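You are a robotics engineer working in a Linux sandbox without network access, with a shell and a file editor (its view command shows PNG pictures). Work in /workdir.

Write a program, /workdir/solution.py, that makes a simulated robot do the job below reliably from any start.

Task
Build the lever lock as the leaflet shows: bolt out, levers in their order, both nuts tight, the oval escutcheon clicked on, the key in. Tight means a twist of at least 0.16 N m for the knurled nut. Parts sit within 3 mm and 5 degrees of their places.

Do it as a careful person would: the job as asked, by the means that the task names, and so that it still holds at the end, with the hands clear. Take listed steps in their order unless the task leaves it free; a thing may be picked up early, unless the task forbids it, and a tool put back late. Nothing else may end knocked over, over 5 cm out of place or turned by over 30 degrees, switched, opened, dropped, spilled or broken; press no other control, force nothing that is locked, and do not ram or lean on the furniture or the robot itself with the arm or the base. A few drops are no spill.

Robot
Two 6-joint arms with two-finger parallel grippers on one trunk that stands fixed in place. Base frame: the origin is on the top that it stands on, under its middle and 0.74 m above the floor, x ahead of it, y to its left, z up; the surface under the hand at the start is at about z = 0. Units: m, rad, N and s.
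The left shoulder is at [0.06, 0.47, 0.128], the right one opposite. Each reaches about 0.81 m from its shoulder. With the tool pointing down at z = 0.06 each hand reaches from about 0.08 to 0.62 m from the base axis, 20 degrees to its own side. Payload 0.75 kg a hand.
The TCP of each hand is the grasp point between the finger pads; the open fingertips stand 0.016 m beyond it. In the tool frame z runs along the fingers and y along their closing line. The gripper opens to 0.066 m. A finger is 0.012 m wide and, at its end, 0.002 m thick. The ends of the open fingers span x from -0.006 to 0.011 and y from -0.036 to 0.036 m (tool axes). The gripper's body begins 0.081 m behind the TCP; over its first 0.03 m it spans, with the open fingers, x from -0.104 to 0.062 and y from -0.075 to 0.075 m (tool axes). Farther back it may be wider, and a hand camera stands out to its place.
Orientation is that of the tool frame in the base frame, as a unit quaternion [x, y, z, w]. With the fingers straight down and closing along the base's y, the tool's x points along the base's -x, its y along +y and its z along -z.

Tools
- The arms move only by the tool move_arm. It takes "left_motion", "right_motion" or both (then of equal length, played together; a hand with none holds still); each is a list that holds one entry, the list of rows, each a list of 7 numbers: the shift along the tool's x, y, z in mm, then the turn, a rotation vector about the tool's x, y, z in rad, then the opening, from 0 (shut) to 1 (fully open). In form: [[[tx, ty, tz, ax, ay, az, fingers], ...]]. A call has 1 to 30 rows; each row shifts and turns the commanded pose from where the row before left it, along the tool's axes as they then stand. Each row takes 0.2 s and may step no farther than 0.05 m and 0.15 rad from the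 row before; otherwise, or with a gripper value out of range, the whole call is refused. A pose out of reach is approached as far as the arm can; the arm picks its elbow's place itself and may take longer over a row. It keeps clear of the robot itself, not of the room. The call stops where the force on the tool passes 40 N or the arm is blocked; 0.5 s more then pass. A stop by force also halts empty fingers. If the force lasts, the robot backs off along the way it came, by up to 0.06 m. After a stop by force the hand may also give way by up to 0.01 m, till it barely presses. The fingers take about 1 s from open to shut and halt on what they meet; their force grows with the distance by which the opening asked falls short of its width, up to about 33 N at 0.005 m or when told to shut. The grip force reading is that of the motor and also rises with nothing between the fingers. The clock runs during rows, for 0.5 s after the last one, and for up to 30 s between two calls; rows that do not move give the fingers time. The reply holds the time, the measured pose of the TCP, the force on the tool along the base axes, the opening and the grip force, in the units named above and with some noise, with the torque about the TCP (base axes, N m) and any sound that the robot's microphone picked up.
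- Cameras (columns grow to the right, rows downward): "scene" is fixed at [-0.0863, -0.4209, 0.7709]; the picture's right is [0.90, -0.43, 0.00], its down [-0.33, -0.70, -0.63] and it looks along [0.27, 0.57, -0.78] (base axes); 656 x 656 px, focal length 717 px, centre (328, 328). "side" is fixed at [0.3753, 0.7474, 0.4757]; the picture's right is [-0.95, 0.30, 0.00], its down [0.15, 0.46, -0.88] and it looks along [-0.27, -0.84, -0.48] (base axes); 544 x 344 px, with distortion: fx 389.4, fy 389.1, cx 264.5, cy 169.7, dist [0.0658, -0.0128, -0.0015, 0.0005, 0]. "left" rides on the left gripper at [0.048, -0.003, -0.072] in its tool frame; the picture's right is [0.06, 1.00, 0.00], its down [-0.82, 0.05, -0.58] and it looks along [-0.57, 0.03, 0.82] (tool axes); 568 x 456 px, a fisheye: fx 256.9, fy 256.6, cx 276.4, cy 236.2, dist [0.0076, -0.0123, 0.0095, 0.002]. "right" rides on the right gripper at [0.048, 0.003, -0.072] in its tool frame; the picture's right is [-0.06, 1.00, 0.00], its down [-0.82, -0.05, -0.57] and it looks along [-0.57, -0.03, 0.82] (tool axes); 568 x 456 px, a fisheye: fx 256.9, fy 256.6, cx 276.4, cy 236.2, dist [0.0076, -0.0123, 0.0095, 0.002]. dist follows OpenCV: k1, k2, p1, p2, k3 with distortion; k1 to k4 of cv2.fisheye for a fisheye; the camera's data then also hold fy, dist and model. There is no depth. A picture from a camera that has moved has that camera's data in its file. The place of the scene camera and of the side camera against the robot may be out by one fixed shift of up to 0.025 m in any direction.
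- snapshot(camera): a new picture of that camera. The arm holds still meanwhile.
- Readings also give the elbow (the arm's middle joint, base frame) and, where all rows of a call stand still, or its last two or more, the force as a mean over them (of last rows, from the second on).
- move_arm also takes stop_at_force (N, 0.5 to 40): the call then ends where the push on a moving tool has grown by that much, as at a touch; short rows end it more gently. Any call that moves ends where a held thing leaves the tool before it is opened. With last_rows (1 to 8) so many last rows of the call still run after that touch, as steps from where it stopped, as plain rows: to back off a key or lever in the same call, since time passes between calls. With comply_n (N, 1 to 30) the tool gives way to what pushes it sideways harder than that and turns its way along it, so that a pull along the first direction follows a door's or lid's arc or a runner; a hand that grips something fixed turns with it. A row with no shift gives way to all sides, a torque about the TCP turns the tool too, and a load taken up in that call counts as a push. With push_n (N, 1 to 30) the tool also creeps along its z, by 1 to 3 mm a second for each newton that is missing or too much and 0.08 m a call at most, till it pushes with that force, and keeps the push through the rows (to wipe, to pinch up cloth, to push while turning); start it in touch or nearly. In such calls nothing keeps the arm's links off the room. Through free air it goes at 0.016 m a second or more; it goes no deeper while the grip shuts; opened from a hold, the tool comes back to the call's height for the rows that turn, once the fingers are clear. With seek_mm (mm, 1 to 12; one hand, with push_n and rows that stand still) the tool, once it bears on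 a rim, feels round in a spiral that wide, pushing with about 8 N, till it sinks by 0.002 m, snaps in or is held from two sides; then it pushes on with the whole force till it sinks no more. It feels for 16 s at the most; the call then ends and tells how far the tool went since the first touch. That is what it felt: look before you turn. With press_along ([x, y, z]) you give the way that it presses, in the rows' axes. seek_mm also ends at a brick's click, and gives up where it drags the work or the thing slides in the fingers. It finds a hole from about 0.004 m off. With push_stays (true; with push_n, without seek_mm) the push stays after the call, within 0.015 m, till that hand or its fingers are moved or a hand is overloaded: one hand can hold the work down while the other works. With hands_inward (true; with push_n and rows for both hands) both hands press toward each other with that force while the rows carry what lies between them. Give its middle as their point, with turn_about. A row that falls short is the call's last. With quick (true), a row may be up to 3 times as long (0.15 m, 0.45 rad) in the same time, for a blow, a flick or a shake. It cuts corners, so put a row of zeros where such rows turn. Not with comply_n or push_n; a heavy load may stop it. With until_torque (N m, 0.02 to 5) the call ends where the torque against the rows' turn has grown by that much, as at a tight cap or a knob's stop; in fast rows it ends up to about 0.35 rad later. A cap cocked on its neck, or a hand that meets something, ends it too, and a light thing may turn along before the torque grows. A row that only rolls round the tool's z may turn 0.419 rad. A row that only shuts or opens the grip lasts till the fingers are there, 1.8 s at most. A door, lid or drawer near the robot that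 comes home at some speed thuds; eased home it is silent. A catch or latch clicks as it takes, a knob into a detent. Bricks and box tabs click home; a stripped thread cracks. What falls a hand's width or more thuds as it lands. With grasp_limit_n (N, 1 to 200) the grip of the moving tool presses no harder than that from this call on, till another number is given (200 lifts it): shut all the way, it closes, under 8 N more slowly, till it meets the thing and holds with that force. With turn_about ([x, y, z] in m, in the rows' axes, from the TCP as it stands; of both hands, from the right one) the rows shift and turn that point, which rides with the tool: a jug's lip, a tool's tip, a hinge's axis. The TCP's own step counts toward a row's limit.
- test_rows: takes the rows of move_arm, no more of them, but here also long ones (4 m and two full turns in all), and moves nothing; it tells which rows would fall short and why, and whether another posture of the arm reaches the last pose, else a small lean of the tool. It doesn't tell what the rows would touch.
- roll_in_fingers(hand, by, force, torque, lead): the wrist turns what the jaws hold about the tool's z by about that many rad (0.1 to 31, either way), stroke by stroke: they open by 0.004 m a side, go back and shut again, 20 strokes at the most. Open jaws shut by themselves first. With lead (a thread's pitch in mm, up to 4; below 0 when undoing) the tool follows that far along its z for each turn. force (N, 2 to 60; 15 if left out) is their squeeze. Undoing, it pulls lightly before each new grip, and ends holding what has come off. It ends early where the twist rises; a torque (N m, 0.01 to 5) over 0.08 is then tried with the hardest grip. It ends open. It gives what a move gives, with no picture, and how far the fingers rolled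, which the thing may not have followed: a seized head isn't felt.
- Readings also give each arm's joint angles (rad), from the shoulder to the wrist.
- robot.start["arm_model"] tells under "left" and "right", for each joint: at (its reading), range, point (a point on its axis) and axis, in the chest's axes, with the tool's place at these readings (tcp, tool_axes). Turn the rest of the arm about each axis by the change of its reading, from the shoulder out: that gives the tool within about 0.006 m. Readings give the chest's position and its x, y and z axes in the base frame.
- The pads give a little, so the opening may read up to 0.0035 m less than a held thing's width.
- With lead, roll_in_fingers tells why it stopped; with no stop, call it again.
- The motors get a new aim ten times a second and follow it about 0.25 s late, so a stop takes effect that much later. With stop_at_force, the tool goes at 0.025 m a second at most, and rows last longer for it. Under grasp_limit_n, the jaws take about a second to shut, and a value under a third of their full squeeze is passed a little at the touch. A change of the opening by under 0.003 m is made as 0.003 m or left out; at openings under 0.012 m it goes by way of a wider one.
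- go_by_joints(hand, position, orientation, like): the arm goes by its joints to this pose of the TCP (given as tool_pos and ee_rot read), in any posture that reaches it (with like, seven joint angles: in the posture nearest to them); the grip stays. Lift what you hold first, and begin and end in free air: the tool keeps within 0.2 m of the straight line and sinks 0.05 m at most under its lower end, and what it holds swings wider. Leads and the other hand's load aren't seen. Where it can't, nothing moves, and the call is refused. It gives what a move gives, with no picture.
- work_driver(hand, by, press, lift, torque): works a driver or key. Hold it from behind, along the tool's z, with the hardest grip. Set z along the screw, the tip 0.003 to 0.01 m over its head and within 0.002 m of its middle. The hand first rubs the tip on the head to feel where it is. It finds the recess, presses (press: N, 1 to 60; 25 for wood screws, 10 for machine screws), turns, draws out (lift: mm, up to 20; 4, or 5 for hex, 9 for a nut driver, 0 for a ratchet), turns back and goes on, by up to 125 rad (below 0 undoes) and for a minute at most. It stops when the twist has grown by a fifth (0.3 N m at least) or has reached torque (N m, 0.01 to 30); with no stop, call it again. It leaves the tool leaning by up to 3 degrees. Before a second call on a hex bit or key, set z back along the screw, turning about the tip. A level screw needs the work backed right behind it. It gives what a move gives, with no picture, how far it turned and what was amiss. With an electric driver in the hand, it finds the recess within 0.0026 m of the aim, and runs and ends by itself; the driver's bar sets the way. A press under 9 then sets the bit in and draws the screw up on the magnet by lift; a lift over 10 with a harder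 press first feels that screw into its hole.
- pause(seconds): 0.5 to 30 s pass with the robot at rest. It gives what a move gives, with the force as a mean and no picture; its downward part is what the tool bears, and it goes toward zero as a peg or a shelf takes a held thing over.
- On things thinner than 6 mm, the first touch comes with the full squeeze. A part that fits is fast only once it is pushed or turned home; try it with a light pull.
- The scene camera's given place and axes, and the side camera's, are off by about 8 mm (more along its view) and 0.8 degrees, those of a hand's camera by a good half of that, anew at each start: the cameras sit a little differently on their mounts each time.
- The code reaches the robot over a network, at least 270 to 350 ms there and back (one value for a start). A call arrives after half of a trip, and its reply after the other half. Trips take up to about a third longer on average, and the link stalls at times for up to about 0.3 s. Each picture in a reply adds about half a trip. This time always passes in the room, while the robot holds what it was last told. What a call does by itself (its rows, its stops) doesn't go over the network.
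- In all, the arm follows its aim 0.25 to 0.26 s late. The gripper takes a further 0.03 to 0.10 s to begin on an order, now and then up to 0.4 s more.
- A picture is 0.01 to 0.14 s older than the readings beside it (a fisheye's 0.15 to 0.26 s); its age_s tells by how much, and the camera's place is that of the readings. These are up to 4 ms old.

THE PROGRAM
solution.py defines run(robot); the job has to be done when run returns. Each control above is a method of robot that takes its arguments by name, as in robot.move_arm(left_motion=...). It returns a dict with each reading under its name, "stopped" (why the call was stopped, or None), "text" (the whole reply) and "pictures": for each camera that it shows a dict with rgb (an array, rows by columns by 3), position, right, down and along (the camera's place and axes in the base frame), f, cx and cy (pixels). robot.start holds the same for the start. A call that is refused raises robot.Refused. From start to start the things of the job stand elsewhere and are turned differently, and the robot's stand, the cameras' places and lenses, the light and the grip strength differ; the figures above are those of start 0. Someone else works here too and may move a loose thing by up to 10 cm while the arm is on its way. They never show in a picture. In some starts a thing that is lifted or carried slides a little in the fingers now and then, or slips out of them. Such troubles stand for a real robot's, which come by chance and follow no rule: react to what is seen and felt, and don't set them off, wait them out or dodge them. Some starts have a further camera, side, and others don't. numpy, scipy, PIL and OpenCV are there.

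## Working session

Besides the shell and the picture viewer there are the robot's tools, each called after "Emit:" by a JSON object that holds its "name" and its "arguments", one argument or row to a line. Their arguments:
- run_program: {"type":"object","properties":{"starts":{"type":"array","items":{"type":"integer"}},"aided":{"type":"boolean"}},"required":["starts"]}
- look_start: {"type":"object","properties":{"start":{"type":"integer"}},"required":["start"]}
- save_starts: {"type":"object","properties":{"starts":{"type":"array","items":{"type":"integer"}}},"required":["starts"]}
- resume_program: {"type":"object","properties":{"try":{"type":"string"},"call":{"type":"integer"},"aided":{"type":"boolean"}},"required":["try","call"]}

Start 0 reads:
time_s: 0.0
left_tool_pos: [0.3021, 0.1852, 0.2843]
left_ee_rot: [0.002, 1.0, 0.009, -0.007]
left_wrist_force: [-0.4, 0.3, 0.0]
left_torque: [-0.02, 0.0, 0.01]
left_opening: 0.066
left_finger_force: 0.1
left_joint angles: [0.866, 0.084, 0.0, 1.279, 0.0, 1.801, 0.862]
left_elbow: [0.1151, 0.406, 0.4221]
right_tool_pos: [0.3414, -0.0843, 0.2206]
right_ee_rot: [-0.004, 1.0, -0.01, -0.007]
right_wrist_force: [0.1, 0.4, -0.2]
right_torque: [-0.02, -0.03, -0.02]
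right_opening: 0.066
right_finger_force: 0.0
right_joint angles: [0.941, 0.459, 0.0, 0.946, 0.0, 1.761, 0.932]
right_elbow: [0.17, -0.32, 0.371]
chest position: [-0.0001, 0.0, 0.1281]
chest axes: [[1.0, -0.0002, 0.0], [0.0002, 1.0, 0.0], [0.0, 0.0, 1.0]]
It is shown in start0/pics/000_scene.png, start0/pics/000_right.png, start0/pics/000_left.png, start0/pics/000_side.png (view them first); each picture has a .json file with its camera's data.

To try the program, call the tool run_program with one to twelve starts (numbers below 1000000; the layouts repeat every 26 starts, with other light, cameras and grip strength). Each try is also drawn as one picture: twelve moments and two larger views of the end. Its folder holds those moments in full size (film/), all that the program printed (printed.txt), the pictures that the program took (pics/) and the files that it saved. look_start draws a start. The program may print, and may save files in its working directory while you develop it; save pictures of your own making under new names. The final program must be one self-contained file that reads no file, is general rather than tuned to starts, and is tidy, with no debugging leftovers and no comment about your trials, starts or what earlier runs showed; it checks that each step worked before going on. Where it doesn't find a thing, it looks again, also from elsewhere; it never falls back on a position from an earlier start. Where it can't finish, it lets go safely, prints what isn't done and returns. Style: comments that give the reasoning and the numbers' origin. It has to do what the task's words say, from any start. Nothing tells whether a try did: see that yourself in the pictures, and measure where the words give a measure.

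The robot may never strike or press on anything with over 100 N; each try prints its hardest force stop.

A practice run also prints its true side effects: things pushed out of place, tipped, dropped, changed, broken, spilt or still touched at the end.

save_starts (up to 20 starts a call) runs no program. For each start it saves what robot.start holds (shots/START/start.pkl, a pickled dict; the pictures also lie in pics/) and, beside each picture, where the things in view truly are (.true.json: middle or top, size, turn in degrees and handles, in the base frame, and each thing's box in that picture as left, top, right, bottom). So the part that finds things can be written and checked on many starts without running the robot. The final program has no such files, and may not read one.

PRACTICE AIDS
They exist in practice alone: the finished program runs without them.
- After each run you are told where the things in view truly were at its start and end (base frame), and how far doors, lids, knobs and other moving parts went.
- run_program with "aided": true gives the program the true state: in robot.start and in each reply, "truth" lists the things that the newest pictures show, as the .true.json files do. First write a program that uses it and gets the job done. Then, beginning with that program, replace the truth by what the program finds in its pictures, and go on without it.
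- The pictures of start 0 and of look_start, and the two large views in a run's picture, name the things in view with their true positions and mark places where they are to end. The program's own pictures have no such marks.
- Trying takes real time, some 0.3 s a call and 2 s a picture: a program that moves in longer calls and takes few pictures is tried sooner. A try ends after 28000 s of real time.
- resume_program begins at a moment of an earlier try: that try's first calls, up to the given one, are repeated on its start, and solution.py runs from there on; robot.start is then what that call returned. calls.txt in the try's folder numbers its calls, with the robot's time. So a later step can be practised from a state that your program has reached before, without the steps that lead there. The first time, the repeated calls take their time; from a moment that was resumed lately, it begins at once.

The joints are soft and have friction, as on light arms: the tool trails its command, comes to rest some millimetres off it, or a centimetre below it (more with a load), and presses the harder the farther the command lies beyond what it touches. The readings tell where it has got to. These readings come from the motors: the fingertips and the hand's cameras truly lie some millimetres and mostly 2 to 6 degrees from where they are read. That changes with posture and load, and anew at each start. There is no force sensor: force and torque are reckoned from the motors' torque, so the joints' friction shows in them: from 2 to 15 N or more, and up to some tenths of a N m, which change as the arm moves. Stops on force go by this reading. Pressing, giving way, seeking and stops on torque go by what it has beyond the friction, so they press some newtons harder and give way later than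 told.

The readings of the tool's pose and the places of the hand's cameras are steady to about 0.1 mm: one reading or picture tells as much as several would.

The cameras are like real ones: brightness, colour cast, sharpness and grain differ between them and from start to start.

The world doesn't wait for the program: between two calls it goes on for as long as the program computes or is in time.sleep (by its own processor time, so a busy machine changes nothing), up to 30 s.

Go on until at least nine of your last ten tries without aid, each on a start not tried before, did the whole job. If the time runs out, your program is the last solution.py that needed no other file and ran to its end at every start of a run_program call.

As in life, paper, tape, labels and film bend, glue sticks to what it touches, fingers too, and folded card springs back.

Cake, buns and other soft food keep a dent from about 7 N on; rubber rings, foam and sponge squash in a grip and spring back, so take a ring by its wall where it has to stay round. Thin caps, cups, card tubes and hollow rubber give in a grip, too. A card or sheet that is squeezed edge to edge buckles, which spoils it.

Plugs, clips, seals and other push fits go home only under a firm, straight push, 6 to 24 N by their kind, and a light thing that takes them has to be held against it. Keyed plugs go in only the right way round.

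```bash
cd /workdir; ls -laR . | head -50; cat start0/pics/*.json; nproc; free -g; python3 -c "import cv2, numpy, scipy; print(cv2.__version__, numpy.__version__, scipy.__version__)"; pip list 2>/dev/null
```

```text
.:
total 16
drwxr-xr-x  4 agent agent 4096 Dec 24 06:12 .
drwxr-xr-x 22 root  root  4096 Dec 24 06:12 ..
drwxr-xr-x  2 agent agent 4096 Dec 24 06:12 pics
drwxr-xr-x  3 agent agent 4096 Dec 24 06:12 start0

./pics:
total 8
drwxr-xr-x 2 agent agent 4096 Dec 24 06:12 .
drwxr-xr-x 4 agent agent 4096 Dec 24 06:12 ..

./start0:
total 12
drwxr-xr-x 3 agent agent 4096 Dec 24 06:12 .
drwxr-xr-x 4 agent agent 4096 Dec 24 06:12 ..
drwxr-xr-x 2 agent agent 4096 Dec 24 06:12 pics

./start0/pics:
total 1652
drwxr-xr-x 2 agent agent   4096 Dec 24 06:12 .
drwxr-xr-x 3 agent agent   4096 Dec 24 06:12 ..
-rw-r--r-- 1 agent agent    272 Jan  1  1970 000_left.json
-rw-r--r-- 1 agent agent 341195 Jan  1  1970 000_left.png
-rw-r--r-- 1 agent agent    275 Jan  1  1970 000_right.json
-rw-r--r-- 1 agent agent 394575 Jan  1  1970 000_right.png
-rw-r--r-- 1 agent agent    200 Jan  1  1970 000_scene.json
-rw-r--r-- 1 agent agent 640062 Jan  1  1970 000_scene.png
-rw-r--r-- 1 agent agent    276 Jan  1  1970 000_side.json
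-rw-r--r-- 1 agent agent 281958 Jan  1  1970 000_side.png
{"position": [0.2563, 0.1807, 0.3562], "right": [-0.0552, 0.9983, 0.0171], "down": [0.8242, 0.0359, 0.5651], "along": [0.5636, 0.0452, -0.8248], "f": 256.9, "cx": 276.4, "cy": 236.2, "fy": 256.6, "dist": [0.0076, -0.0123, 0.0095, 0.002], "model": "fisheye", "age_s": 0.16}{"position": [0.294, -0.0804, 0.2922], "right": [0.0524, 0.9985, -0.0194], "down": [0.8244, -0.0324, 0.5649], "along": [0.5635, -0.0457, -0.8249], "f": 256.9, "cx": 276.4, "cy": 236.2, "fy": 256.6, "dist": [0.0076, -0.0123, 0.0095, 0.002], "model": "fisheye", "age_s": 0.198}{"position": [-0.0863, -0.4209, 0.7709], "right": [0.9033, -0.4289, 0.0], "down": [-0.3325, -0.7003, -0.6316], "along": [0.2709, 0.5706, -0.7753], "f": 716.8, "cx": 328.0, "cy": 328.0, "age_s": 0.015}{"position": [0.3753, 0.7474, 0.4757], "right": [-0.9526, 0.3042, 0.0], "down": [0.1456, 0.4559, -0.878], "along": [-0.2671, -0.8364, -0.4786], "f": 389.4, "cx": 264.5, "cy": 169.7, "fy": 389.1, "dist": [0.0658, -0.0128, -0.0015, 0.0005, 0], "model": "radial", "age_s": 0.035}2
               total        used        free      shared  buff/cache   available
Mem:               3           0           3           0           0           3
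Swap:              0           0           0
4.12.0 2.3.5 1.16.1
```

View /workdir/start0/pics/000_scene.png

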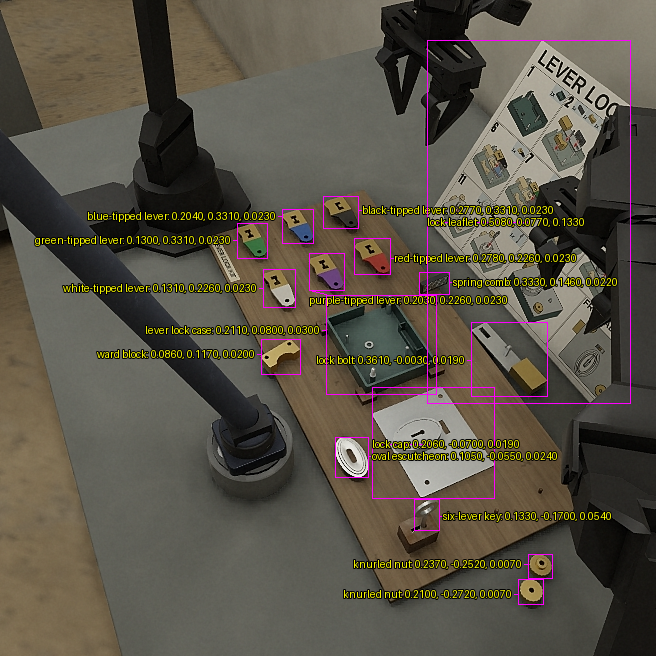

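View /workdir/start0/pics/000_right.png

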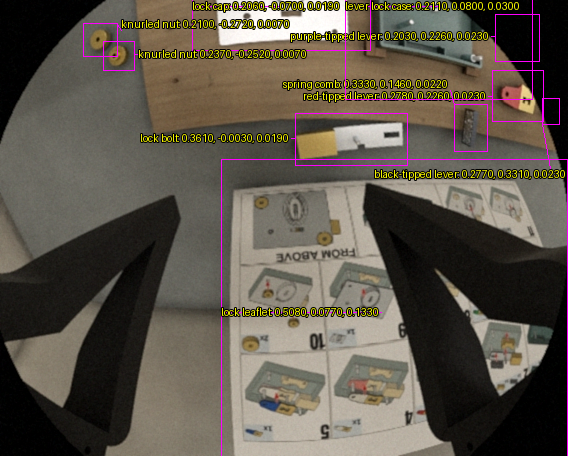

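View /workdir/start0/pics/000_left.png

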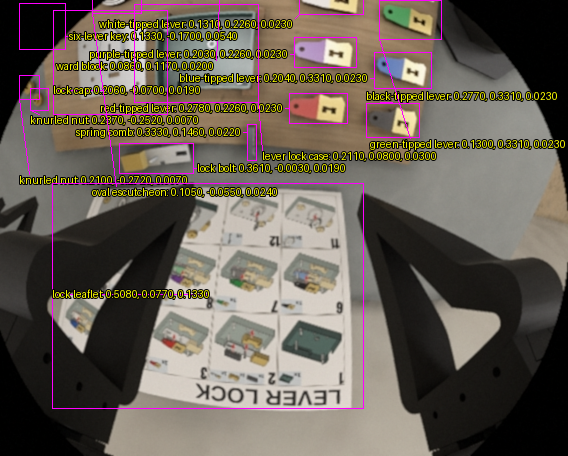

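View /workdir/start0/pics/000_side.png

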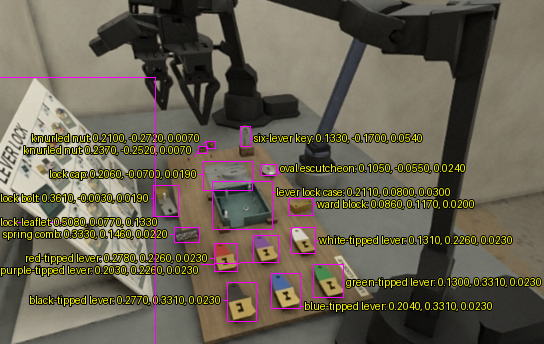

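Emit:
{"name": "save_starts", "arguments": {
  "starts": [0,1,2,3,4,5,6,7,8,9,10,11,12]
}}

```text
shots/0: start.pkl, pics/000_scene.true.json, pics/000_right.true.json, pics/000_left.true.json, pics/000_side.true.json
shots/1: start.pkl, pics/000_scene.true.json, pics/000_right.true.json, pics/000_left.true.json, pics/000_side.true.json
shots/2: start.pkl, pics/000_scene.true.json, pics/000_right.true.json, pics/000_left.true.json, pics/000_side.true.json
shots/3: start.pkl, pics/000_scene.true.json, pics/000_right.true.json, pics/000_left.true.json, pics/000_side.true.json
shots/4: start.pkl, pics/000_scene.true.json, pics/000_right.true.json, pics/000_left.true.json, pics/000_side.true.json
shots/5: start.pkl, pics/000_scene.true.json, pics/000_right.true.json, pics/000_left.true.json, pics/000_side.true.json
shots/6: start.pkl, pics/000_scene.true.json, pics/000_right.true.json, pics/000_left.true.json, pics/000_side.true.json
shots/7: start.pkl, pics/000_scene.true.json, pics/000_right.true.json, pics/000_left.true.json, pics/000_side.true.json
shots/8: start.pkl, pics/000_scene.true.json, pics/000_right.true.json, pics/000_left.true.json, pics/000_side.true.json
shots/9: start.pkl, pics/000_scene.true.json, pics/000_right.true.json, pics/000_left.true.json, pics/000_side.true.json
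shots/10: start.pkl, pics/000_scene.true.json, pics/000_right.true.json, pics/000_left.true.json, pics/000_side.true.json
shots/11: start.pkl, pics/000_scene.true.json, pics/000_right.true.json, pics/000_left.true.json, pics/000_side.true.json
shots/12: start.pkl, pics/000_scene.true.json, pics/000_right.true.json, pics/000_left.true.json, pics/000_side.true.json
```

```bash
cd /workdir; ls shots/0 shots/0/pics; cat shots/0/pics/000_scene.true.json; python3 -c "
import pickle
s=pickle.load(open('shots/0/start.pkl','rb'))
for k,v in s.items():
    if k=='pictures':
        for c,p in v.items(): print(c,{a:(b if a!='rgb' else b.shape) for a,b in p.items()})
    else: print(k,':',v)
"
```

```text
shots/0:
pics
start.pkl

shots/0/pics:
000_left.json
000_left.png
000_left.true.json
000_right.json
000_right.png
000_right.true.json
000_scene.json
000_scene.png
000_scene.true.json
000_side.json
000_side.png
000_side.true.json
{"time_s": 0.0, "things": [{"name": "lock bolt", "centre": [0.361, -0.003, 0.019], "size": [0.117, 0.026, 0.026], "yaw": 99.0, "tilt": 6, "foot_top_z": [0.0, 0.038], "box": [471, 322, 547, 396]}, {"name": "red-tipped lever", "centre": [0.278, 0.226, 0.023], "size": [0.07, 0.033, 0.002], "yaw": -90.0, "tilt": 0, "foot_top_z": [0.022, 0.024], "box": [354, 238, 390, 274]}, {"name": "white-tipped lever", "centre": [0.131, 0.226, 0.023], "size": [0.07, 0.027, 0.002], "yaw": -90.0, "tilt": 0, "foot_top_z": [0.022, 0.024], "box": [263, 269, 295, 307]}, {"name": "blue-tipped lever", "centre": [0.204, 0.331, 0.023], "size": [0.07, 0.03, 0.002], "yaw": -90.0, "tilt": 0, "foot_top_z": [0.022, 0.024], "box": [282, 209, 313, 243]}, {"name": "black-tipped lever", "centre": [0.277, 0.331, 0.023], "size": [0.07, 0.035, 0.002], "yaw": -90.0, "tilt": 0, "foot_top_z": [0.022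, 0.024], "box": [323, 196, 358, 228]}, {"name": "green-tipped lever", "centre": [0.13, 0.331, 0.023], "size": [0.07, 0.028, 0.002], "yaw": -90.0, "tilt": 0, "foot_top_z": [0.022, 0.024], "box": [237, 223, 267, 258]}, {"name": "purple-tipped lever", "centre": [0.203, 0.226, 0.023], "size": [0.07, 0.032, 0.002], "yaw": -90.0, "tilt": 0, "foot_top_z": [0.022, 0.024], "box": [309, 253, 344, 290]}, {"name": "spring comb", "centre": [0.333, 0.146, 0.022], "size": [0.044, 0.007, 0.019], "yaw": -177.0, "tilt": 0, "foot_top_z": [0.012, 0.031], "box": [419, 272, 449, 294]}, {"name": "ward block", "centre": [0.086, 0.117, 0.02], "size": [0.048, 0.022, 0.016], "yaw": -167.0, "tilt": 1, "foot_top_z": [0.012, 0.028], "box": [261, 339, 300, 374]}, {"name": "lock cap", "centre": [0.206, -0.07, 0.019], "size": [0.124, 0.1, 0.015], "yaw": -90.0, "tilt": 0, "foot_top_z": [0.012, 0.027], "box": [372, 387, 494, 498]}, {"name": "six-lever key", "centre": [0.133, -0.17, 0.054], "size": [0.005, 0.028, 0.084], "yaw": -90.0, "tilt": 2, "foot_top_z": [0.012, 0.097], "box": [414, 499, 439, 530]}, {"name": "knurled nut", "centre": [0.237, -0.252, 0.007], "size": [0.024, 0.024, 0.014], "yaw": 69.0, "tilt": 180, "foot_top_z": [0.0, 0.014], "box": [528, 554, 552, 578]}, {"name": "knurled nut", "centre": [0.21, -0.272, 0.007], "size": [0.024, 0.024, 0.014], "yaw": 146.0, "tilt": 0, "foot_top_z": [0.0, 0.014], "box": [518, 579, 543, 604]}, {"name": "oval escutcheon", "centre": [0.105, -0.055, 0.024], "size": [0.033, 0.056, 0.003], "yaw": 0.0, "tilt": 0, "foot_top_z": [0.022, 0.025], "box": [335, 437, 368, 477]}, {"name": "lock leaflet", "centre": [0.508, 0.077, 0.133], "size": [0.42, 0.193, 0.265], "yaw": -87.0, "tilt": 0, "foot_top_z": [0.0, 0.265], "box": [427, 40, 630, 403]}, {"name": "lever lock case",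 "centre": [0.211, 0.08, 0.03], "size": [0.124, 0.1, 0.036], "yaw": -90.0, "tilt": 0, "foot_top_z": [0.012, 0.048], "box": [326, 295, 436, 394]}]}stopped : None
text : time_s: 0.0
left_tool_pos: [0.3021, 0.1852, 0.2843]
left_ee_rot: [0.002, 1.0, 0.009, -0.007]
left_wrist_force: [-0.4, 0.3, 0.0]
left_torque: [-0.02, 0.0, 0.01]
left_opening: 0.066
left_finger_force: 0.1
left_joint angles: [0.866, 0.084, 0.0, 1.279, 0.0, 1.801, 0.862]
left_elbow: [0.1151, 0.406, 0.4221]
right_tool_pos: [0.3414, -0.0843, 0.2206]
right_ee_rot: [-0.004, 1.0, -0.01, -0.007]
right_wrist_force: [0.1, 0.4, -0.2]
right_torque: [-0.02, -0.03, -0.02]
right_opening: 0.066
right_finger_force: 0.0
right_joint angles: [0.941, 0.459, 0.0, 0.946, 0.0, 1.761, 0.932]
right_elbow: [0.17, -0.32, 0.371]
chest position: [-0.0001, 0.0, 0.1281]
chest axes: [[1.0, -0.0002, 0.0], [0.0002, 1.0, 0.0], [0.0, 0.0, 1.0]]
time_s : 0.0
left_tool_pos : [0.3021, 0.1852, 0.2843]
left_ee_rot : [0.002, 1.0, 0.009, -0.007]
left_wrist_force : [-0.4, 0.3, 0.0]
left_torque : [-0.02, 0.0, 0.01]
left_opening : 0.066
left_finger_force : 0.1
left_joint angles : [0.866, 0.084, 0.0, 1.279, 0.0, 1.801, 0.862]
left_elbow : [0.1151, 0.406, 0.4221]
right_tool_pos : [0.3414, -0.0843, 0.2206]
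right_ee_rot : [-0.004, 1.0, -0.01, -0.007]
right_wrist_force : [0.1, 0.4, -0.2]
right_torque : [-0.02, -0.03, -0.02]
right_opening : 0.066
right_finger_force : 0.0
right_joint angles : [0.941, 0.459, 0.0, 0.946, 0.0, 1.761, 0.932]
right_elbow : [0.17, -0.32, 0.371]
chest position : [-0.0001, 0.0, 0.1281]
chest axes : [[1.0, -0.0002, 0.0], [0.0002, 1.0, 0.0], [0.0, 0.0, 1.0]]
scene {'position': array([-0.0863, -0.4209,  0.7709]), 'right': array([ 0.9033, -0.4289,  0.    ]), 'down': array([-0.3325, -0.7003, -0.6316]), 'along': array([ 0.2709,  0.5706, -0.7753]), 'f': 716.8, 'cx': 328.0, 'cy': 328.0, 'age_s': 0.015, 'rgb': (656, 656, 3)}
right {'position': array([ 0.294 , -0.0804,  0.2922]), 'right': array([ 0.0524,  0.9985, -0.0194]), 'down': array([ 0.8244, -0.0324,  0.5649]), 'along': array([ 0.5635, -0.0457, -0.8249]), 'f': 256.9, 'cx': 276.4, 'cy': 236.2, 'fy': 256.6, 'dist': array([ 0.0076, -0.0123,  0.0095,  0.002 ]), 'model': 'fisheye', 'age_s': 0.198, 'rgb': (456, 568, 3)}
left {'position': array([0.2563, 0.1807, 0.3562]), 'right': array([-0.0552,  0.9983,  0.0171]), 'down': array([0.8242, 0.0359, 0.5651]), 'along': array([ 0.5636,  0.0452, -0.8248]), 'f': 256.9, 'cx': 276.4, 'cy': 236.2, 'fy': 256.6, 'dist': array([ 0.0076, -0.0123,  0.0095,  0.002 ]), 'model': 'fisheye', 'age_s': 0.16, 'rgb': (456, 568, 3)}
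side {'position': array([0.3753, 0.7474, 0.4757]), 'right': array([-0.9526,  0.3042,  0.    ]), 'down': array([ 0.1456,  0.4559, -0.878 ]), 'along': array([-0.2671, -0.8364, -0.4786]), 'f': 389.4, 'cx': 264.5, 'cy': 169.7, 'fy': 389.1, 'dist': array([ 0.0658, -0.0128, -0.0015,  0.0005,  0.    ]), 'model': 'radial', 'age_s': 0.035, 'rgb': (344, 544, 3)}
arm_model : {'left': {'at': [0.86621, 0.08395, 0.0, 1.27933, 0.00035, 1.80048, 0.86202], 'range': [[-3.05433, 3.05433], [-1.81514, 1.22173], [0.0, 0.0], [0.03491, 3.10669], [-3.05433, 3.05433], [-1.8326, 2.19911], [-3.05433, 3.05433]], 'point': [[0.06, 0.47, -0.048], [0.06, 0.47, 0.0], [0.06, 0.47, 0.0], [0.1147, 0.4056, 0.294], [0.2415, 0.2565, 0.3352], [0.3049, 0.182, 0.3558], [0.3033, 0.1837, 0.2511]], 'axis': [[0.0, 0.0, -1.0], [0.7619, 0.6477, 0.0], [0.0, 0.0, 0.0], [0.7619, 0.6477, 0.0], [-0.6338, 0.7455, -0.2061], [0.7619, 0.6477, -0.0003], [0.0146, -0.0166, 0.9998]], 'slides': [False, False, False, False, False, False, False], 'tcp': [0.302, 0.1853, 0.1561], 'tool_axes': [[-0.9999, 0.0034, 0.0138], [0.0036, 0.9999, 0.0166], [-0.0138, 0.0166, -0.9998]]}, 'right': {'at': [0.94021, 0.45867, 0.0, 0.94597, 0.00087, 1.76069, 0.93131], 'range': [[-3.05433, 3.05433], [-1.81514, 1.22173], [0.0, 0.0], [0.03491, 3.10669], [-3.05433, 3.05433], [-1.8326, 2.19911], [-3.05433, 3.05433]], 'point': [[0.06, -0.47, -0.048], [0.06, -0.47, 0.0], [0.06, -0.47, 0.0], [0.1698, -0.3196, 0.2427], [0.2861, -0.1603, 0.2757], [0.3442, -0.0806, 0.2923], [0.3427, -0.0826, 0.1876]], 'axis': [[0.0, 0.0, 1.0], [-0.8077, 0.5896, 0.0], [0.0, 0.0, 0.0], [-0.8077, 0.5896, 0.0], [0.5814, 0.7966, 0.1654], [-0.8078, 0.5895, 0.0008], [-0.0146, -0.0187, -0.9997]], 'slides': [False, False, False, False, False, False, False], 'tcp': [0.3414, -0.0843, 0.0926],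 'tool_axes': [[-0.9999, -0.0082, 0.014], [-0.0085, 0.9998, -0.0185], [-0.0138, -0.0187, -0.9997]]}}
```

Emit:
{"name": "save_starts", "arguments": {
  "starts": [13,14,15,16,17,18,19,20,21,22,23,24,25,26,27,52]
}}

```text
shots/13: start.pkl, pics/000_scene.true.json, pics/000_right.true.json, pics/000_left.true.json, pics/000_side.true.json
shots/14: start.pkl, pics/000_scene.true.json, pics/000_right.true.json, pics/000_left.true.json, pics/000_side.true.json
shots/15: start.pkl, pics/000_scene.true.json, pics/000_right.true.json, pics/000_left.true.json, pics/000_side.true.json
shots/16: start.pkl, pics/000_scene.true.json, pics/000_right.true.json, pics/000_left.true.json, pics/000_side.true.json
shots/17: start.pkl, pics/000_scene.true.json, pics/000_right.true.json, pics/000_left.true.json, pics/000_side.true.json
shots/18: start.pkl, pics/000_scene.true.json, pics/000_right.true.json, pics/000_left.true.json, pics/000_side.true.json
shots/19: start.pkl, pics/000_scene.true.json, pics/000_right.true.json, pics/000_left.true.json, pics/000_side.true.json
shots/20: start.pkl, pics/000_scene.true.json, pics/000_right.true.json, pics/000_left.true.json, pics/000_side.true.json
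shots/21: start.pkl, pics/000_scene.true.json, pics/000_right.true.json, pics/000_left.true.json, pics/000_side.true.json
shots/22: start.pkl, pics/000_scene.true.json, pics/000_right.true.json, pics/000_left.true.json, pics/000_side.true.json
shots/23: start.pkl, pics/000_scene.true.json, pics/000_right.true.json, pics/000_left.true.json, pics/000_side.true.json
shots/24: start.pkl, pics/000_scene.true.json, pics/000_right.true.json, pics/000_left.true.json, pics/000_side.true.json
shots/25: start.pkl, pics/000_scene.true.json, pics/000_right.true.json, pics/000_left.true.json, pics/000_side.true.json
shots/26: start.pkl, pics/000_scene.true.json, pics/000_right.true.json, pics/000_left.true.json, pics/000_side.true.json
shots/27: start.pkl, pics/000_scene.true.json, pics/000_right.true.json, pics/000_left.true.json, pics/000_side.true.json
shots/52: start.pkl, pics/000_scene.true.json, pics/000_right.true.json, pics/000_left.true.json, pics/000_side.true.json
```

```bash
cd /workdir; mkdir -p v; cat > mont.py <<'E'
import cv2, numpy as np
def mont(ims, cols, size=None, labels=None):
    out=[]
    for i,im in enumerate(ims):
        if isinstance(im,str): im=cv2.imread(im)
        if size: im=cv2.resize(im,size,interpolation=cv2.INTER_AREA if size[0]<im.shape[1] else cv2.INTER_CUBIC)
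        im=im.copy()
        if labels: cv2.putText(im,str(labels[i]),(4,18),0,0.6,(0,255,255),2)
        out.append(im)
    h=max(o.shape[0] for o in out); w=max(o.shape[1] for o in out)
    rows=(len(out)+cols-1)//cols
    M=np.zeros((rows*h,cols*w,3),np.uint8)
    for i,o in enumerate(out):
        M[(i//cols)*h:(i//cols)*h+o.shape[0],(i%cols)*w:(i%cols)*w+o.shape[1]]=o
    return M
E
python3 -c "
from mont import *
cv2.imwrite('v/a.png',mont([f'shots/{i}/pics/000_scene.png' for i in range(1,7)],3,labels=list(range(1,7))))
cv2.imwrite('v/b.png',mont([f'shots/{i}/pics/000_scene.png' for i in range(7,13)],3,labels=list(range(7,13))))
"
python3 - <<'E'
import json,pickle,glob
for s in list(range(28))+[52]:
    st=pickle.load(open(f'shots/{s}/start.pkl','rb'))
    T={}
    for f in glob.glob(f'shots/{s}/pics/*.true.json'):
        for t in json.load(open(f))['things']:
            T[(t['name'],tuple(t['centre']))]=t
    print('---',s,list(st['pictures']),st['left_tool_pos'],st['right_tool_pos'],st['chest position'], st['arm_model']['left']['point'][1], st['pictures']['scene']['position'], st['pictures']['scene']['f'], st['pictures']['scene']['rgb'].shape, st['pictures']['left']['rgb'].shape, st['pictures']['left']['f'])
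    if s<5 or s in (26,27):
      for k,t in sorted(T.items()):
        print('   ',t['name'],t['centre'],t['size'],t['yaw'],t['tilt'],t['foot_top_z'])
E
```

```text
--- 0 ['scene', 'right', 'left', 'side'] [0.3021, 0.1852, 0.2843] [0.3414, -0.0843, 0.2206] [-0.0001, 0.0, 0.1281] [0.06, 0.47, 0.0] [-0.0863 -0.4209  0.7709] 716.8 (656, 656, 3) (456, 568, 3) 256.9
    black-tipped lever [0.277, 0.331, 0.023] [0.07, 0.035, 0.002] -90.0 0 [0.022, 0.024]
    blue-tipped lever [0.204, 0.331, 0.023] [0.07, 0.03, 0.002] -90.0 0 [0.022, 0.024]
    green-tipped lever [0.13, 0.331, 0.023] [0.07, 0.028, 0.002] -90.0 0 [0.022, 0.024]
    knurled nut [0.21, -0.272, 0.007] [0.024, 0.024, 0.014] 146.0 0 [0.0, 0.014]
    knurled nut [0.237, -0.252, 0.007] [0.024, 0.024, 0.014] 69.0 180 [0.0, 0.014]
    lever lock case [0.211, 0.08, 0.03] [0.124, 0.1, 0.036] -90.0 0 [0.012, 0.048]
    lock bolt [0.361, -0.003, 0.019] [0.117, 0.026, 0.026] 99.0 6 [0.0, 0.038]
    lock cap [0.206, -0.07, 0.019] [0.124, 0.1, 0.015] -90.0 0 [0.012, 0.027]
    lock leaflet [0.508, 0.077, 0.133] [0.42, 0.193, 0.265] -87.0 0 [0.0, 0.265]
    oval escutcheon [0.105, -0.055, 0.024] [0.033, 0.056, 0.003] 0.0 0 [0.022, 0.025]
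    purple-tipped lever [0.203, 0.226, 0.023] [0.07, 0.032, 0.002] -90.0 0 [0.022, 0.024]
    red-tipped lever [0.278, 0.226, 0.023] [0.07, 0.033, 0.002] -90.0 0 [0.022, 0.024]
    six-lever key [0.133, -0.17, 0.054] [0.005, 0.028, 0.084] -90.0 2 [0.012, 0.097]
    spring comb [0.333, 0.146, 0.022] [0.044, 0.007, 0.019] -177.0 0 [0.012, 0.031]
    ward block [0.086, 0.117, 0.02] [0.048, 0.022, 0.016] -167.0 1 [0.012, 0.028]
    white-tipped lever [0.131, 0.226, 0.023] [0.07, 0.027, 0.002] -90.0 0 [0.022, 0.024]
--- 1 ['scene', 'right', 'left', 'side'] [0.332, 0.3132, 0.276] [0.3508, -0.0322, 0.22] [-0.0002, 0.0001, 0.128] [0.06, 0.47, 0.0] [0.0031 0.2203 0.9402] 695.7 (656, 656, 3) (456, 568, 3) 256.9
    black-tipped lever [0.276, 0.331, 0.023] [0.07, 0.035, 0.002] -90.0 0 [0.022, 0.024]
    blue-tipped lever [0.204, 0.331, 0.023] [0.07, 0.03, 0.002] -90.0 0 [0.022, 0.024]
    green-tipped lever [0.13, 0.331, 0.023] [0.07, 0.028, 0.002] -90.0 0 [0.022, 0.024]
    knurled nut [0.328, -0.169, 0.019] [0.024, 0.024, 0.014] 53.0 0 [0.012, 0.026]
    knurled nut [0.382, -0.149, 0.007] [0.024, 0.024, 0.014] 12.0 0 [0.0, 0.014]
    lever lock case [0.211, 0.08, 0.03] [0.124, 0.1, 0.036] -90.0 0 [0.012, 0.048]
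    lock bolt [0.356, 0.212, 0.018] [0.117, 0.026, 0.026] 92.0 28 [0.0, 0.037]
    lock cap [0.206, -0.07, 0.019] [0.124, 0.1, 0.015] -90.0 0 [0.012, 0.027]
    lock kit board [0.205, 0.08, 0.019] [0.6, 0.27, 0.038] -90.0 0 [0.0, 0.038]
    oval escutcheon [0.105, -0.055, 0.024] [0.033, 0.056, 0.003] 0.0 0 [0.022, 0.025]
    purple-tipped lever [0.203, 0.226, 0.023] [0.07, 0.032, 0.002] -90.0 0 [0.022, 0.024]
    red-tipped lever [0.277, 0.226, 0.023] [0.07, 0.033, 0.002] -90.0 0 [0.022, 0.024]
    six-lever key [0.133, -0.17, 0.054] [0.005, 0.028, 0.084] -90.0 2 [0.012, 0.097]
    spring comb [0.357, 0.13, 0.011] [0.044, 0.007, 0.019] 152.0 98 [0.0, 0.021]
    ward block [0.119, 0.042, 0.02] [0.048, 0.022, 0.016] 111.0 0 [0.012, 0.028]
    white-tipped lever [0.13, 0.226, 0.023] [0.07, 0.027, 0.002] -90.0 0 [0.022, 0.024]
--- 2 ['scene', 'right', 'left', 'side'] [0.2748, 0.2243, 0.3203] [0.2873, -0.0004, 0.22] [0.0001, 0.0002, 0.1279] [0.06, 0.47, 0.0] [-0.0628  0.3039  1.2488] 901.2 (656, 656, 3) (456, 568, 3) 256.9
    black-tipped lever [0.327, 0.381, 0.023] [0.07, 0.035, 0.002] -90.0 0 [0.022, 0.024]
    blue-tipped lever [0.254, 0.381, 0.023] [0.07, 0.03, 0.002] -90.0 0 [0.022, 0.024]
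    green-tipped lever [0.18, 0.381, 0.023] [0.07, 0.028, 0.002] -90.0 0 [0.022, 0.024]
    knurled nut [0.283, -0.178, 0.012] [0.024, 0.024, 0.014] 159.0 90 [-0.005, 0.029]
    knurled nut [0.363, -0.134, 0.019] [0.024, 0.024, 0.014] -123.0 0 [0.012, 0.026]
    lever lock case [0.261, 0.13, 0.03] [0.124, 0.1, 0.036] -90.0 0 [0.012, 0.048]
    lock bolt [0.355, -0.003, 0.025] [0.117, 0.026, 0.026] -90.0 0 [0.012, 0.038]
    lock cap [0.256, -0.02, 0.019] [0.124, 0.1, 0.015] -90.0 0 [0.012, 0.027]
    lock kit board [0.255, 0.13, 0.019] [0.6, 0.27, 0.038] -90.0 0 [0.0, 0.038]
    oval escutcheon [0.155, -0.005, 0.024] [0.033, 0.056, 0.003] 0.0 0 [0.022, 0.025]
    purple-tipped lever [0.253, 0.276, 0.023] [0.07, 0.032, 0.002] -90.0 0 [0.022, 0.024]
    red-tipped lever [0.328, 0.276, 0.023] [0.07, 0.033, 0.002] -90.0 0 [0.022, 0.024]
    six-lever key [0.183, -0.12, 0.054] [0.005, 0.028, 0.084] -90.0 2 [0.012, 0.097]
    spring comb [0.414, -0.037, 0.004] [0.044, 0.007, 0.019] 25.0 90 [0.0, 0.007]
    ward block [0.17, 0.071, 0.02] [0.048, 0.022, 0.016] 102.0 0 [0.012, 0.028]
    white-tipped lever [0.181, 0.276, 0.023] [0.07, 0.027, 0.002] -90.0 0 [0.022, 0.024]
--- 3 ['scene', 'right', 'left', 'side'] [0.3182, 0.2723, 0.2602] [0.3504, -0.0354, 0.2201] [-0.0001, -0.0, 0.1279] [0.06, 0.47, 0.0] [-0.0345  0.0405  0.9224] 675.6 (656, 656, 3) (456, 568, 3) 256.9
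    black-tipped lever [0.327, 0.381, 0.023] [0.07, 0.035, 0.002] -90.0 0 [0.022, 0.024]
    blue-tipped lever [0.254, 0.381, 0.023] [0.07, 0.03, 0.002] -90.0 0 [0.022, 0.024]
    green-tipped lever [0.18, 0.381, 0.023] [0.07, 0.028, 0.002] -90.0 0 [0.022, 0.024]
    knurled nut [0.249, -0.213, 0.007] [0.024, 0.024, 0.014] 103.0 180 [0.0, 0.014]
    knurled nut [0.342, -0.157, 0.019] [0.024, 0.024, 0.014] 50.0 0 [0.012, 0.026]
    lever lock case [0.261, 0.13, 0.03] [0.124, 0.1, 0.036] -90.0 0 [0.012, 0.048]
    lock bolt [0.382, 0.005, 0.025] [0.117, 0.026, 0.026] 104.0 0 [0.012, 0.038]
    lock cap [0.256, -0.02, 0.019] [0.124, 0.1, 0.015] -90.0 0 [0.012, 0.027]
    lock kit board [0.255, 0.13, 0.019] [0.6, 0.27, 0.038] -90.0 0 [0.0, 0.038]
    oval escutcheon [0.155, -0.005, 0.024] [0.033, 0.056, 0.003] 0.0 0 [0.022, 0.025]
    purple-tipped lever [0.253, 0.276, 0.023] [0.07, 0.032, 0.002] -90.0 0 [0.022, 0.024]
    red-tipped lever [0.328, 0.276, 0.023] [0.07, 0.033, 0.002] -90.0 0 [0.022, 0.024]
    six-lever key [0.183, -0.12, 0.054] [0.005, 0.028, 0.084] -90.0 2 [0.012, 0.097]
    spring comb [0.402, 0.095, 0.017] [0.044, 0.007, 0.019] 173.0 24 [0.0, 0.035]
    ward block [0.148, 0.157, 0.02] [0.048, 0.022, 0.016] 153.0 0 [0.012, 0.028]
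    white-tipped lever [0.181, 0.276, 0.023] [0.07, 0.027, 0.002] -90.0 0 [0.022, 0.024]
--- 4 ['scene', 'right', 'left', 'side'] [0.3303, 0.3133, 0.2927] [0.2868, -0.0153, 0.2203] [0.0001, 0.0001, 0.1279] [0.06, 0.47, 0.0] [-0.0654  0.1383  0.9219] 710.7 (656, 656, 3) (456, 568, 3) 256.9
    black-tipped lever [0.327, 0.381, 0.023] [0.07, 0.035, 0.002] -90.0 0 [0.022, 0.024]
    blue-tipped lever [0.254, 0.381, 0.023] [0.07, 0.03, 0.002] -90.0 0 [0.022, 0.024]
    green-tipped lever [0.18, 0.381, 0.023] [0.07, 0.028, 0.002] -90.0 0 [0.022, 0.024]
    knurled nut [0.274, -0.203, 0.007] [0.024, 0.024, 0.014] 25.0 180 [0.0, 0.014]
    knurled nut [0.421, -0.136, 0.007] [0.024, 0.024, 0.014] -28.0 180 [0.0, 0.014]
    lever lock case [0.261, 0.13, 0.03] [0.124, 0.1, 0.036] -90.0 0 [0.012, 0.048]
    lock bolt [0.406, -0.014, 0.018] [0.117, 0.026, 0.026] -89.0 31 [0.0, 0.036]
    lock cap [0.258, -0.013, 0.019] [0.124, 0.1, 0.015] 88.0 0 [0.012, 0.027]
    lock kit board [0.255, 0.13, 0.019] [0.6, 0.27, 0.038] -90.0 0 [0.0, 0.038]
    oval escutcheon [0.155, -0.005, 0.024] [0.033, 0.056, 0.003] 0.0 0 [0.022, 0.025]
    purple-tipped lever [0.253, 0.276, 0.023] [0.07, 0.032, 0.002] -90.0 0 [0.022, 0.024]
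    red-tipped lever [0.328, 0.276, 0.023] [0.07, 0.033, 0.002] -90.0 0 [0.022, 0.024]
    six-lever key [0.183, -0.12, 0.054] [0.005, 0.028, 0.084] -90.0 2 [0.012, 0.097]
    spring comb [0.403, 0.345, 0.01] [0.044, 0.007, 0.019] -94.0 0 [0.0, 0.019]
    ward block [0.106, 0.325, 0.015] [0.048, 0.022, 0.016] -144.0 18 [0.0, 0.031]
    white-tipped lever [0.181, 0.276, 0.023] [0.07, 0.027, 0.002] -90.0 0 [0.022, 0.024]
--- 5 ['scene', 'right', 'left', 'side'] [0.31, 0.2819, 0.335] [0.2861, -0.0232, 0.2201] [-0.0001, -0.0001, 0.128] [0.06, 0.47, 0.0] [0.0449 0.1871 0.9368] 789.7 (656, 656, 3) (456, 568, 3) 256.9
--- 6 ['scene', 'right', 'left', 'side'] [0.3329, 0.2537, 0.2505] [0.3449, -0.0676, 0.2205] [0.0, 0.0, 0.128] [0.06, 0.47, 0.0] [-0.0192  0.1683  0.9417] 730.5 (656, 656, 3) (456, 568, 3) 256.9
--- 7 ['scene', 'right', 'left', 'side'] [0.2792, 0.2182, 0.3025] [0.2869, -0.0224, 0.2205] [0.0, -0.0, 0.1281] [0.06, 0.47, 0.0] [-0.0221  0.2243  0.9163] 724.7 (656, 656, 3) (456, 568, 3) 256.9
--- 8 ['scene', 'right', 'left', 'side'] [0.3961, 0.3519, 0.2684] [0.2863, -0.0188, 0.2204] [-0.0001, 0.0, 0.1278] [0.06, 0.47, 0.0] [0.0591 0.3102 0.9368] 700.5 (656, 656, 3) (456, 568, 3) 256.9
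--- 9 ['scene', 'right', 'left', 'side'] [0.3279, 0.3674, 0.3295] [0.3949, -0.4701, 0.2027] [-0.0, 0.0, 0.1278] [0.06, 0.47, 0.0] [-0.0966 -0.0361  1.39  ] 756.6 (656, 656, 3) (456, 568, 3) 256.9
--- 10 ['scene', 'right', 'left', 'side'] [0.3178, 0.2725, 0.2464] [0.2856, -0.0365, 0.2625] [-0.0, -0.0001, 0.128] [0.06, 0.47, 0.0] [-0.0783  0.1075  0.9339] 735.1 (656, 656, 3) (456, 568, 3) 256.9
--- 11 ['scene', 'right', 'left', 'side'] [0.2987, 0.19, 0.2682] [0.35, -0.0358, 0.2205] [0.0001, 0.0, 0.1279] [0.06, 0.47, 0.0] [-0.0137 -0.1079  0.8985] 617.3 (656, 656, 3) (456, 568, 3) 256.9
--- 12 ['scene', 'right', 'left', 'side'] [0.4027, 0.401, 0.2682] [0.3459, -0.0643, 0.2205] [0.0, -0.0, 0.1281] [0.06, 0.47, 0.0] [-0.1515  0.0972  1.2572] 901.2 (656, 656, 3) (456, 568, 3) 256.9
--- 13 ['scene', 'right', 'left', 'side'] [0.3299, 0.2578, 0.2688] [0.3478, -0.0526, 0.2205] [-0.0001, 0.0001, 0.128] [0.06, 0.47, 0.0] [-0.0627  0.1319  0.9495] 775.3 (656, 656, 3) (456, 568, 3) 256.9
--- 14 ['scene', 'right', 'left', 'side'] [0.2994, 0.3619, 0.2891] [0.3946, -0.4696, 0.2026] [0.0002, -0.0, 0.1281] [0.06, 0.47, 0.0] [-0.1549 -0.036   1.3694] 740.5 (656, 656, 3) (456, 568, 3) 256.9
--- 15 ['scene', 'right', 'left', 'side'] [0.2933, 0.2991, 0.3378] [0.2863, -0.023, 0.2205] [-0.0, -0.0001, 0.1278] [0.06, 0.47, 0.0] [-0.0717  0.0978  1.2734] 901.2 (656, 656, 3) (456, 568, 3) 256.9
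--- 16 ['scene', 'right', 'left', 'side'] [0.3398, 0.3334, 0.2467] [0.2864, -0.0204, 0.2204] [0.0, -0.0, 0.128] [0.06, 0.47, 0.0] [ 0.0517 -0.0751  0.9306] 677.4 (656, 656, 3) (456, 568, 3) 256.9
--- 17 ['scene', 'right', 'left', 'side'] [0.3746, 0.3983, 0.2843] [0.2865, -0.0214, 0.2207] [0.0001, 0.0002, 0.128] [0.06, 0.47, 0.0] [ 0.239  -0.0992  1.3138] 901.2 (656, 656, 3) (456, 568, 3) 256.9
--- 18 ['scene', 'right', 'left', 'side'] [0.3305, 0.2567, 0.2468] [0.3464, -0.0613, 0.2203] [-0.0001, 0.0, 0.128] [0.06, 0.47, 0.0] [ 0.0035 -0.0305  0.9403] 719.0 (656, 656, 3) (456, 568, 3) 256.9
--- 19 ['scene', 'right', 'left', 'side'] [0.3017, 0.2911, 0.3193] [0.3492, -0.0453, 0.2197] [0.0001, 0.0, 0.128] [0.06, 0.47, 0.0] [-0.123  -0.0055  1.2947] 901.2 (656, 656, 3) (456, 568, 3) 256.9
--- 20 ['scene', 'right', 'left', 'side'] [0.3231, 0.2666, 0.2851] [0.2865, -0.0261, 0.2576] [0.0001, -0.0001, 0.1279] [0.06, 0.47, 0.0] [-0.1103  0.1051  0.9191] 727.7 (656, 656, 3) (456, 568, 3) 256.9
--- 21 ['scene', 'right', 'left', 'side'] [0.3149, 0.2761, 0.3178] [0.3951, -0.4703, 0.2024] [-0.0, 0.0001, 0.128] [0.06, 0.47, 0.0] [-0.0991 -0.2967  1.3531] 901.2 (656, 656, 3) (456, 568, 3) 256.9
--- 22 ['scene', 'right', 'left', 'side'] [0.369, 0.2575, 0.2224] [0.345, -0.0681, 0.2203] [-0.0001, 0.0001, 0.1279] [0.06, 0.47, 0.0] [-0.078   0.05    0.9276] 691.9 (656, 656, 3) (456, 568, 3) 256.9
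--- 23 ['scene', 'right', 'left', 'side'] [0.2903, 0.203, 0.3004] [0.3514, -0.0369, 0.2195] [-0.0, -0.0001, 0.128] [0.06, 0.47, 0.0] [ 0.1305 -0.04    0.9707] 697.1 (656, 656, 3) (456, 568, 3) 256.9
--- 24 ['scene', 'right', 'left', 'side'] [0.3767, 0.2471, 0.2224] [0.3473, -0.0575, 0.2204] [0.0001, 0.0001, 0.1281] [0.06, 0.47, 0.0] [-0.0917  0.0079  0.6091] 248.2 (656, 656, 3) (456, 568, 3) 256.9
--- 25 ['scene', 'right', 'left', 'side'] [0.2711, 0.2287, 0.3308] [0.3951, -0.4696, 0.2027] [0.0001, -0.0001, 0.128] [0.06, 0.47, 0.0] [-0.0181  0.169   1.0236] 679.6 (656, 656, 3) (456, 568, 3) 256.9
--- 26 ['scene', 'right', 'left', 'side'] [0.283, 0.2139, 0.3022] [0.3437, -0.0741, 0.2202] [0.0002, 0.0002, 0.1282] [0.06, 0.47, 0.0] [-0.042   0.2086  0.9255] 716.2 (656, 656, 3) (456, 568, 3) 256.9
    black-tipped lever [0.277, 0.331, 0.023] [0.07, 0.035, 0.002] -90.0 0 [0.022, 0.024]
    blue-tipped lever [0.204, 0.331, 0.023] [0.07, 0.03, 0.002] -90.0 0 [0.022, 0.024]
    green-tipped lever [0.13, 0.331, 0.023] [0.07, 0.028, 0.002] -90.0 0 [0.022, 0.024]
    knurled nut [0.21, -0.272, 0.007] [0.024, 0.024, 0.014] 146.0 0 [0.0, 0.014]
    knurled nut [0.237, -0.252, 0.007] [0.024, 0.024, 0.014] 69.0 180 [0.0, 0.014]
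    lever lock case [0.211, 0.08, 0.03] [0.124, 0.1, 0.036] -90.0 0 [0.012, 0.048]
    lock bolt [0.361, -0.003, 0.019] [0.117, 0.026, 0.026] 99.0 6 [0.0, 0.038]
    lock cap [0.206, -0.07, 0.019] [0.124, 0.1, 0.015] -90.0 0 [0.012, 0.027]
    lock leaflet [0.508, 0.077, 0.133] [0.42, 0.193, 0.265] -87.0 0 [0.0, 0.265]
    oval escutcheon [0.105, -0.055, 0.024] [0.033, 0.056, 0.003] 0.0 0 [0.022, 0.025]
    purple-tipped lever [0.203, 0.226, 0.023] [0.07, 0.032, 0.002] -90.0 0 [0.022, 0.024]
    red-tipped lever [0.278, 0.226, 0.023] [0.07, 0.033, 0.002] -90.0 0 [0.022, 0.024]
    six-lever key [0.133, -0.17, 0.054] [0.005, 0.028, 0.084] -90.0 2 [0.012, 0.097]
    spring comb [0.333, 0.146, 0.022] [0.044, 0.007, 0.019] -177.0 0 [0.012, 0.031]
    ward block [0.086, 0.117, 0.02] [0.048, 0.022, 0.016] -167.0 1 [0.012, 0.028]
    white-tipped lever [0.131, 0.226, 0.023] [0.07, 0.027, 0.002] -90.0 0 [0.022, 0.024]
--- 27 ['scene', 'right', 'left', 'side'] [0.4057, 0.4218, 0.2435] [0.3947, -0.4692, 0.2024] [-0.0002, -0.0001, 0.128] [0.06, 0.47, 0.0] [-0.0522 -0.0553  1.068 ] 546.9 (656, 656, 3) (456, 568, 3) 256.9
    black-tipped lever [0.276, 0.331, 0.023] [0.07, 0.035, 0.002] -90.0 0 [0.022, 0.024]
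    blue-tipped lever [0.204, 0.331, 0.023] [0.07, 0.03, 0.002] -90.0 0 [0.022, 0.024]
    green-tipped lever [0.13, 0.331, 0.023] [0.07, 0.028, 0.002] -90.0 0 [0.022, 0.024]
    knurled nut [0.328, -0.169, 0.019] [0.024, 0.024, 0.014] 53.0 0 [0.012, 0.026]
    knurled nut [0.382, -0.149, 0.007] [0.024, 0.024, 0.014] 12.0 0 [0.0, 0.014]
    lock bolt [0.356, 0.212, 0.018] [0.117, 0.026, 0.026] 92.0 28 [0.0, 0.037]
    lock cap [0.206, -0.07, 0.019] [0.124, 0.1, 0.015] -90.0 0 [0.012, 0.027]
    lock leaflet [0.509, 0.165, 0.133] [0.42, 0.193, 0.265] -83.0 0 [0.0, 0.265]
    oval escutcheon [0.105, -0.055, 0.024] [0.033, 0.056, 0.003] 0.0 0 [0.022, 0.025]
    purple-tipped lever [0.203, 0.226, 0.023] [0.07, 0.032, 0.002] -90.0 0 [0.022, 0.024]
    red-tipped lever [0.277, 0.226, 0.023] [0.07, 0.033, 0.002] -90.0 0 [0.022, 0.024]
    six-lever key [0.133, -0.17, 0.054] [0.005, 0.028, 0.084] -90.0 2 [0.012, 0.097]
    spring comb [0.357, 0.13, 0.011] [0.044, 0.007, 0.019] 152.0 98 [0.0, 0.021]
    ward block [0.119, 0.042, 0.02] [0.048, 0.022, 0.016] 111.0 0 [0.012, 0.028]
    white-tipped lever [0.13, 0.226, 0.023] [0.07, 0.027, 0.002] -90.0 0 [0.022, 0.024]
--- 52 ['scene', 'right', 'left', 'side'] [0.3022, 0.1848, 0.2619] [0.3473, -0.0558, 0.2199] [-0.0, -0.0, 0.1281] [0.06, 0.47, 0.0] [-0.0484  0.2328  0.9176] 707.5 (656, 656, 3) (456, 568, 3) 256.9
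```

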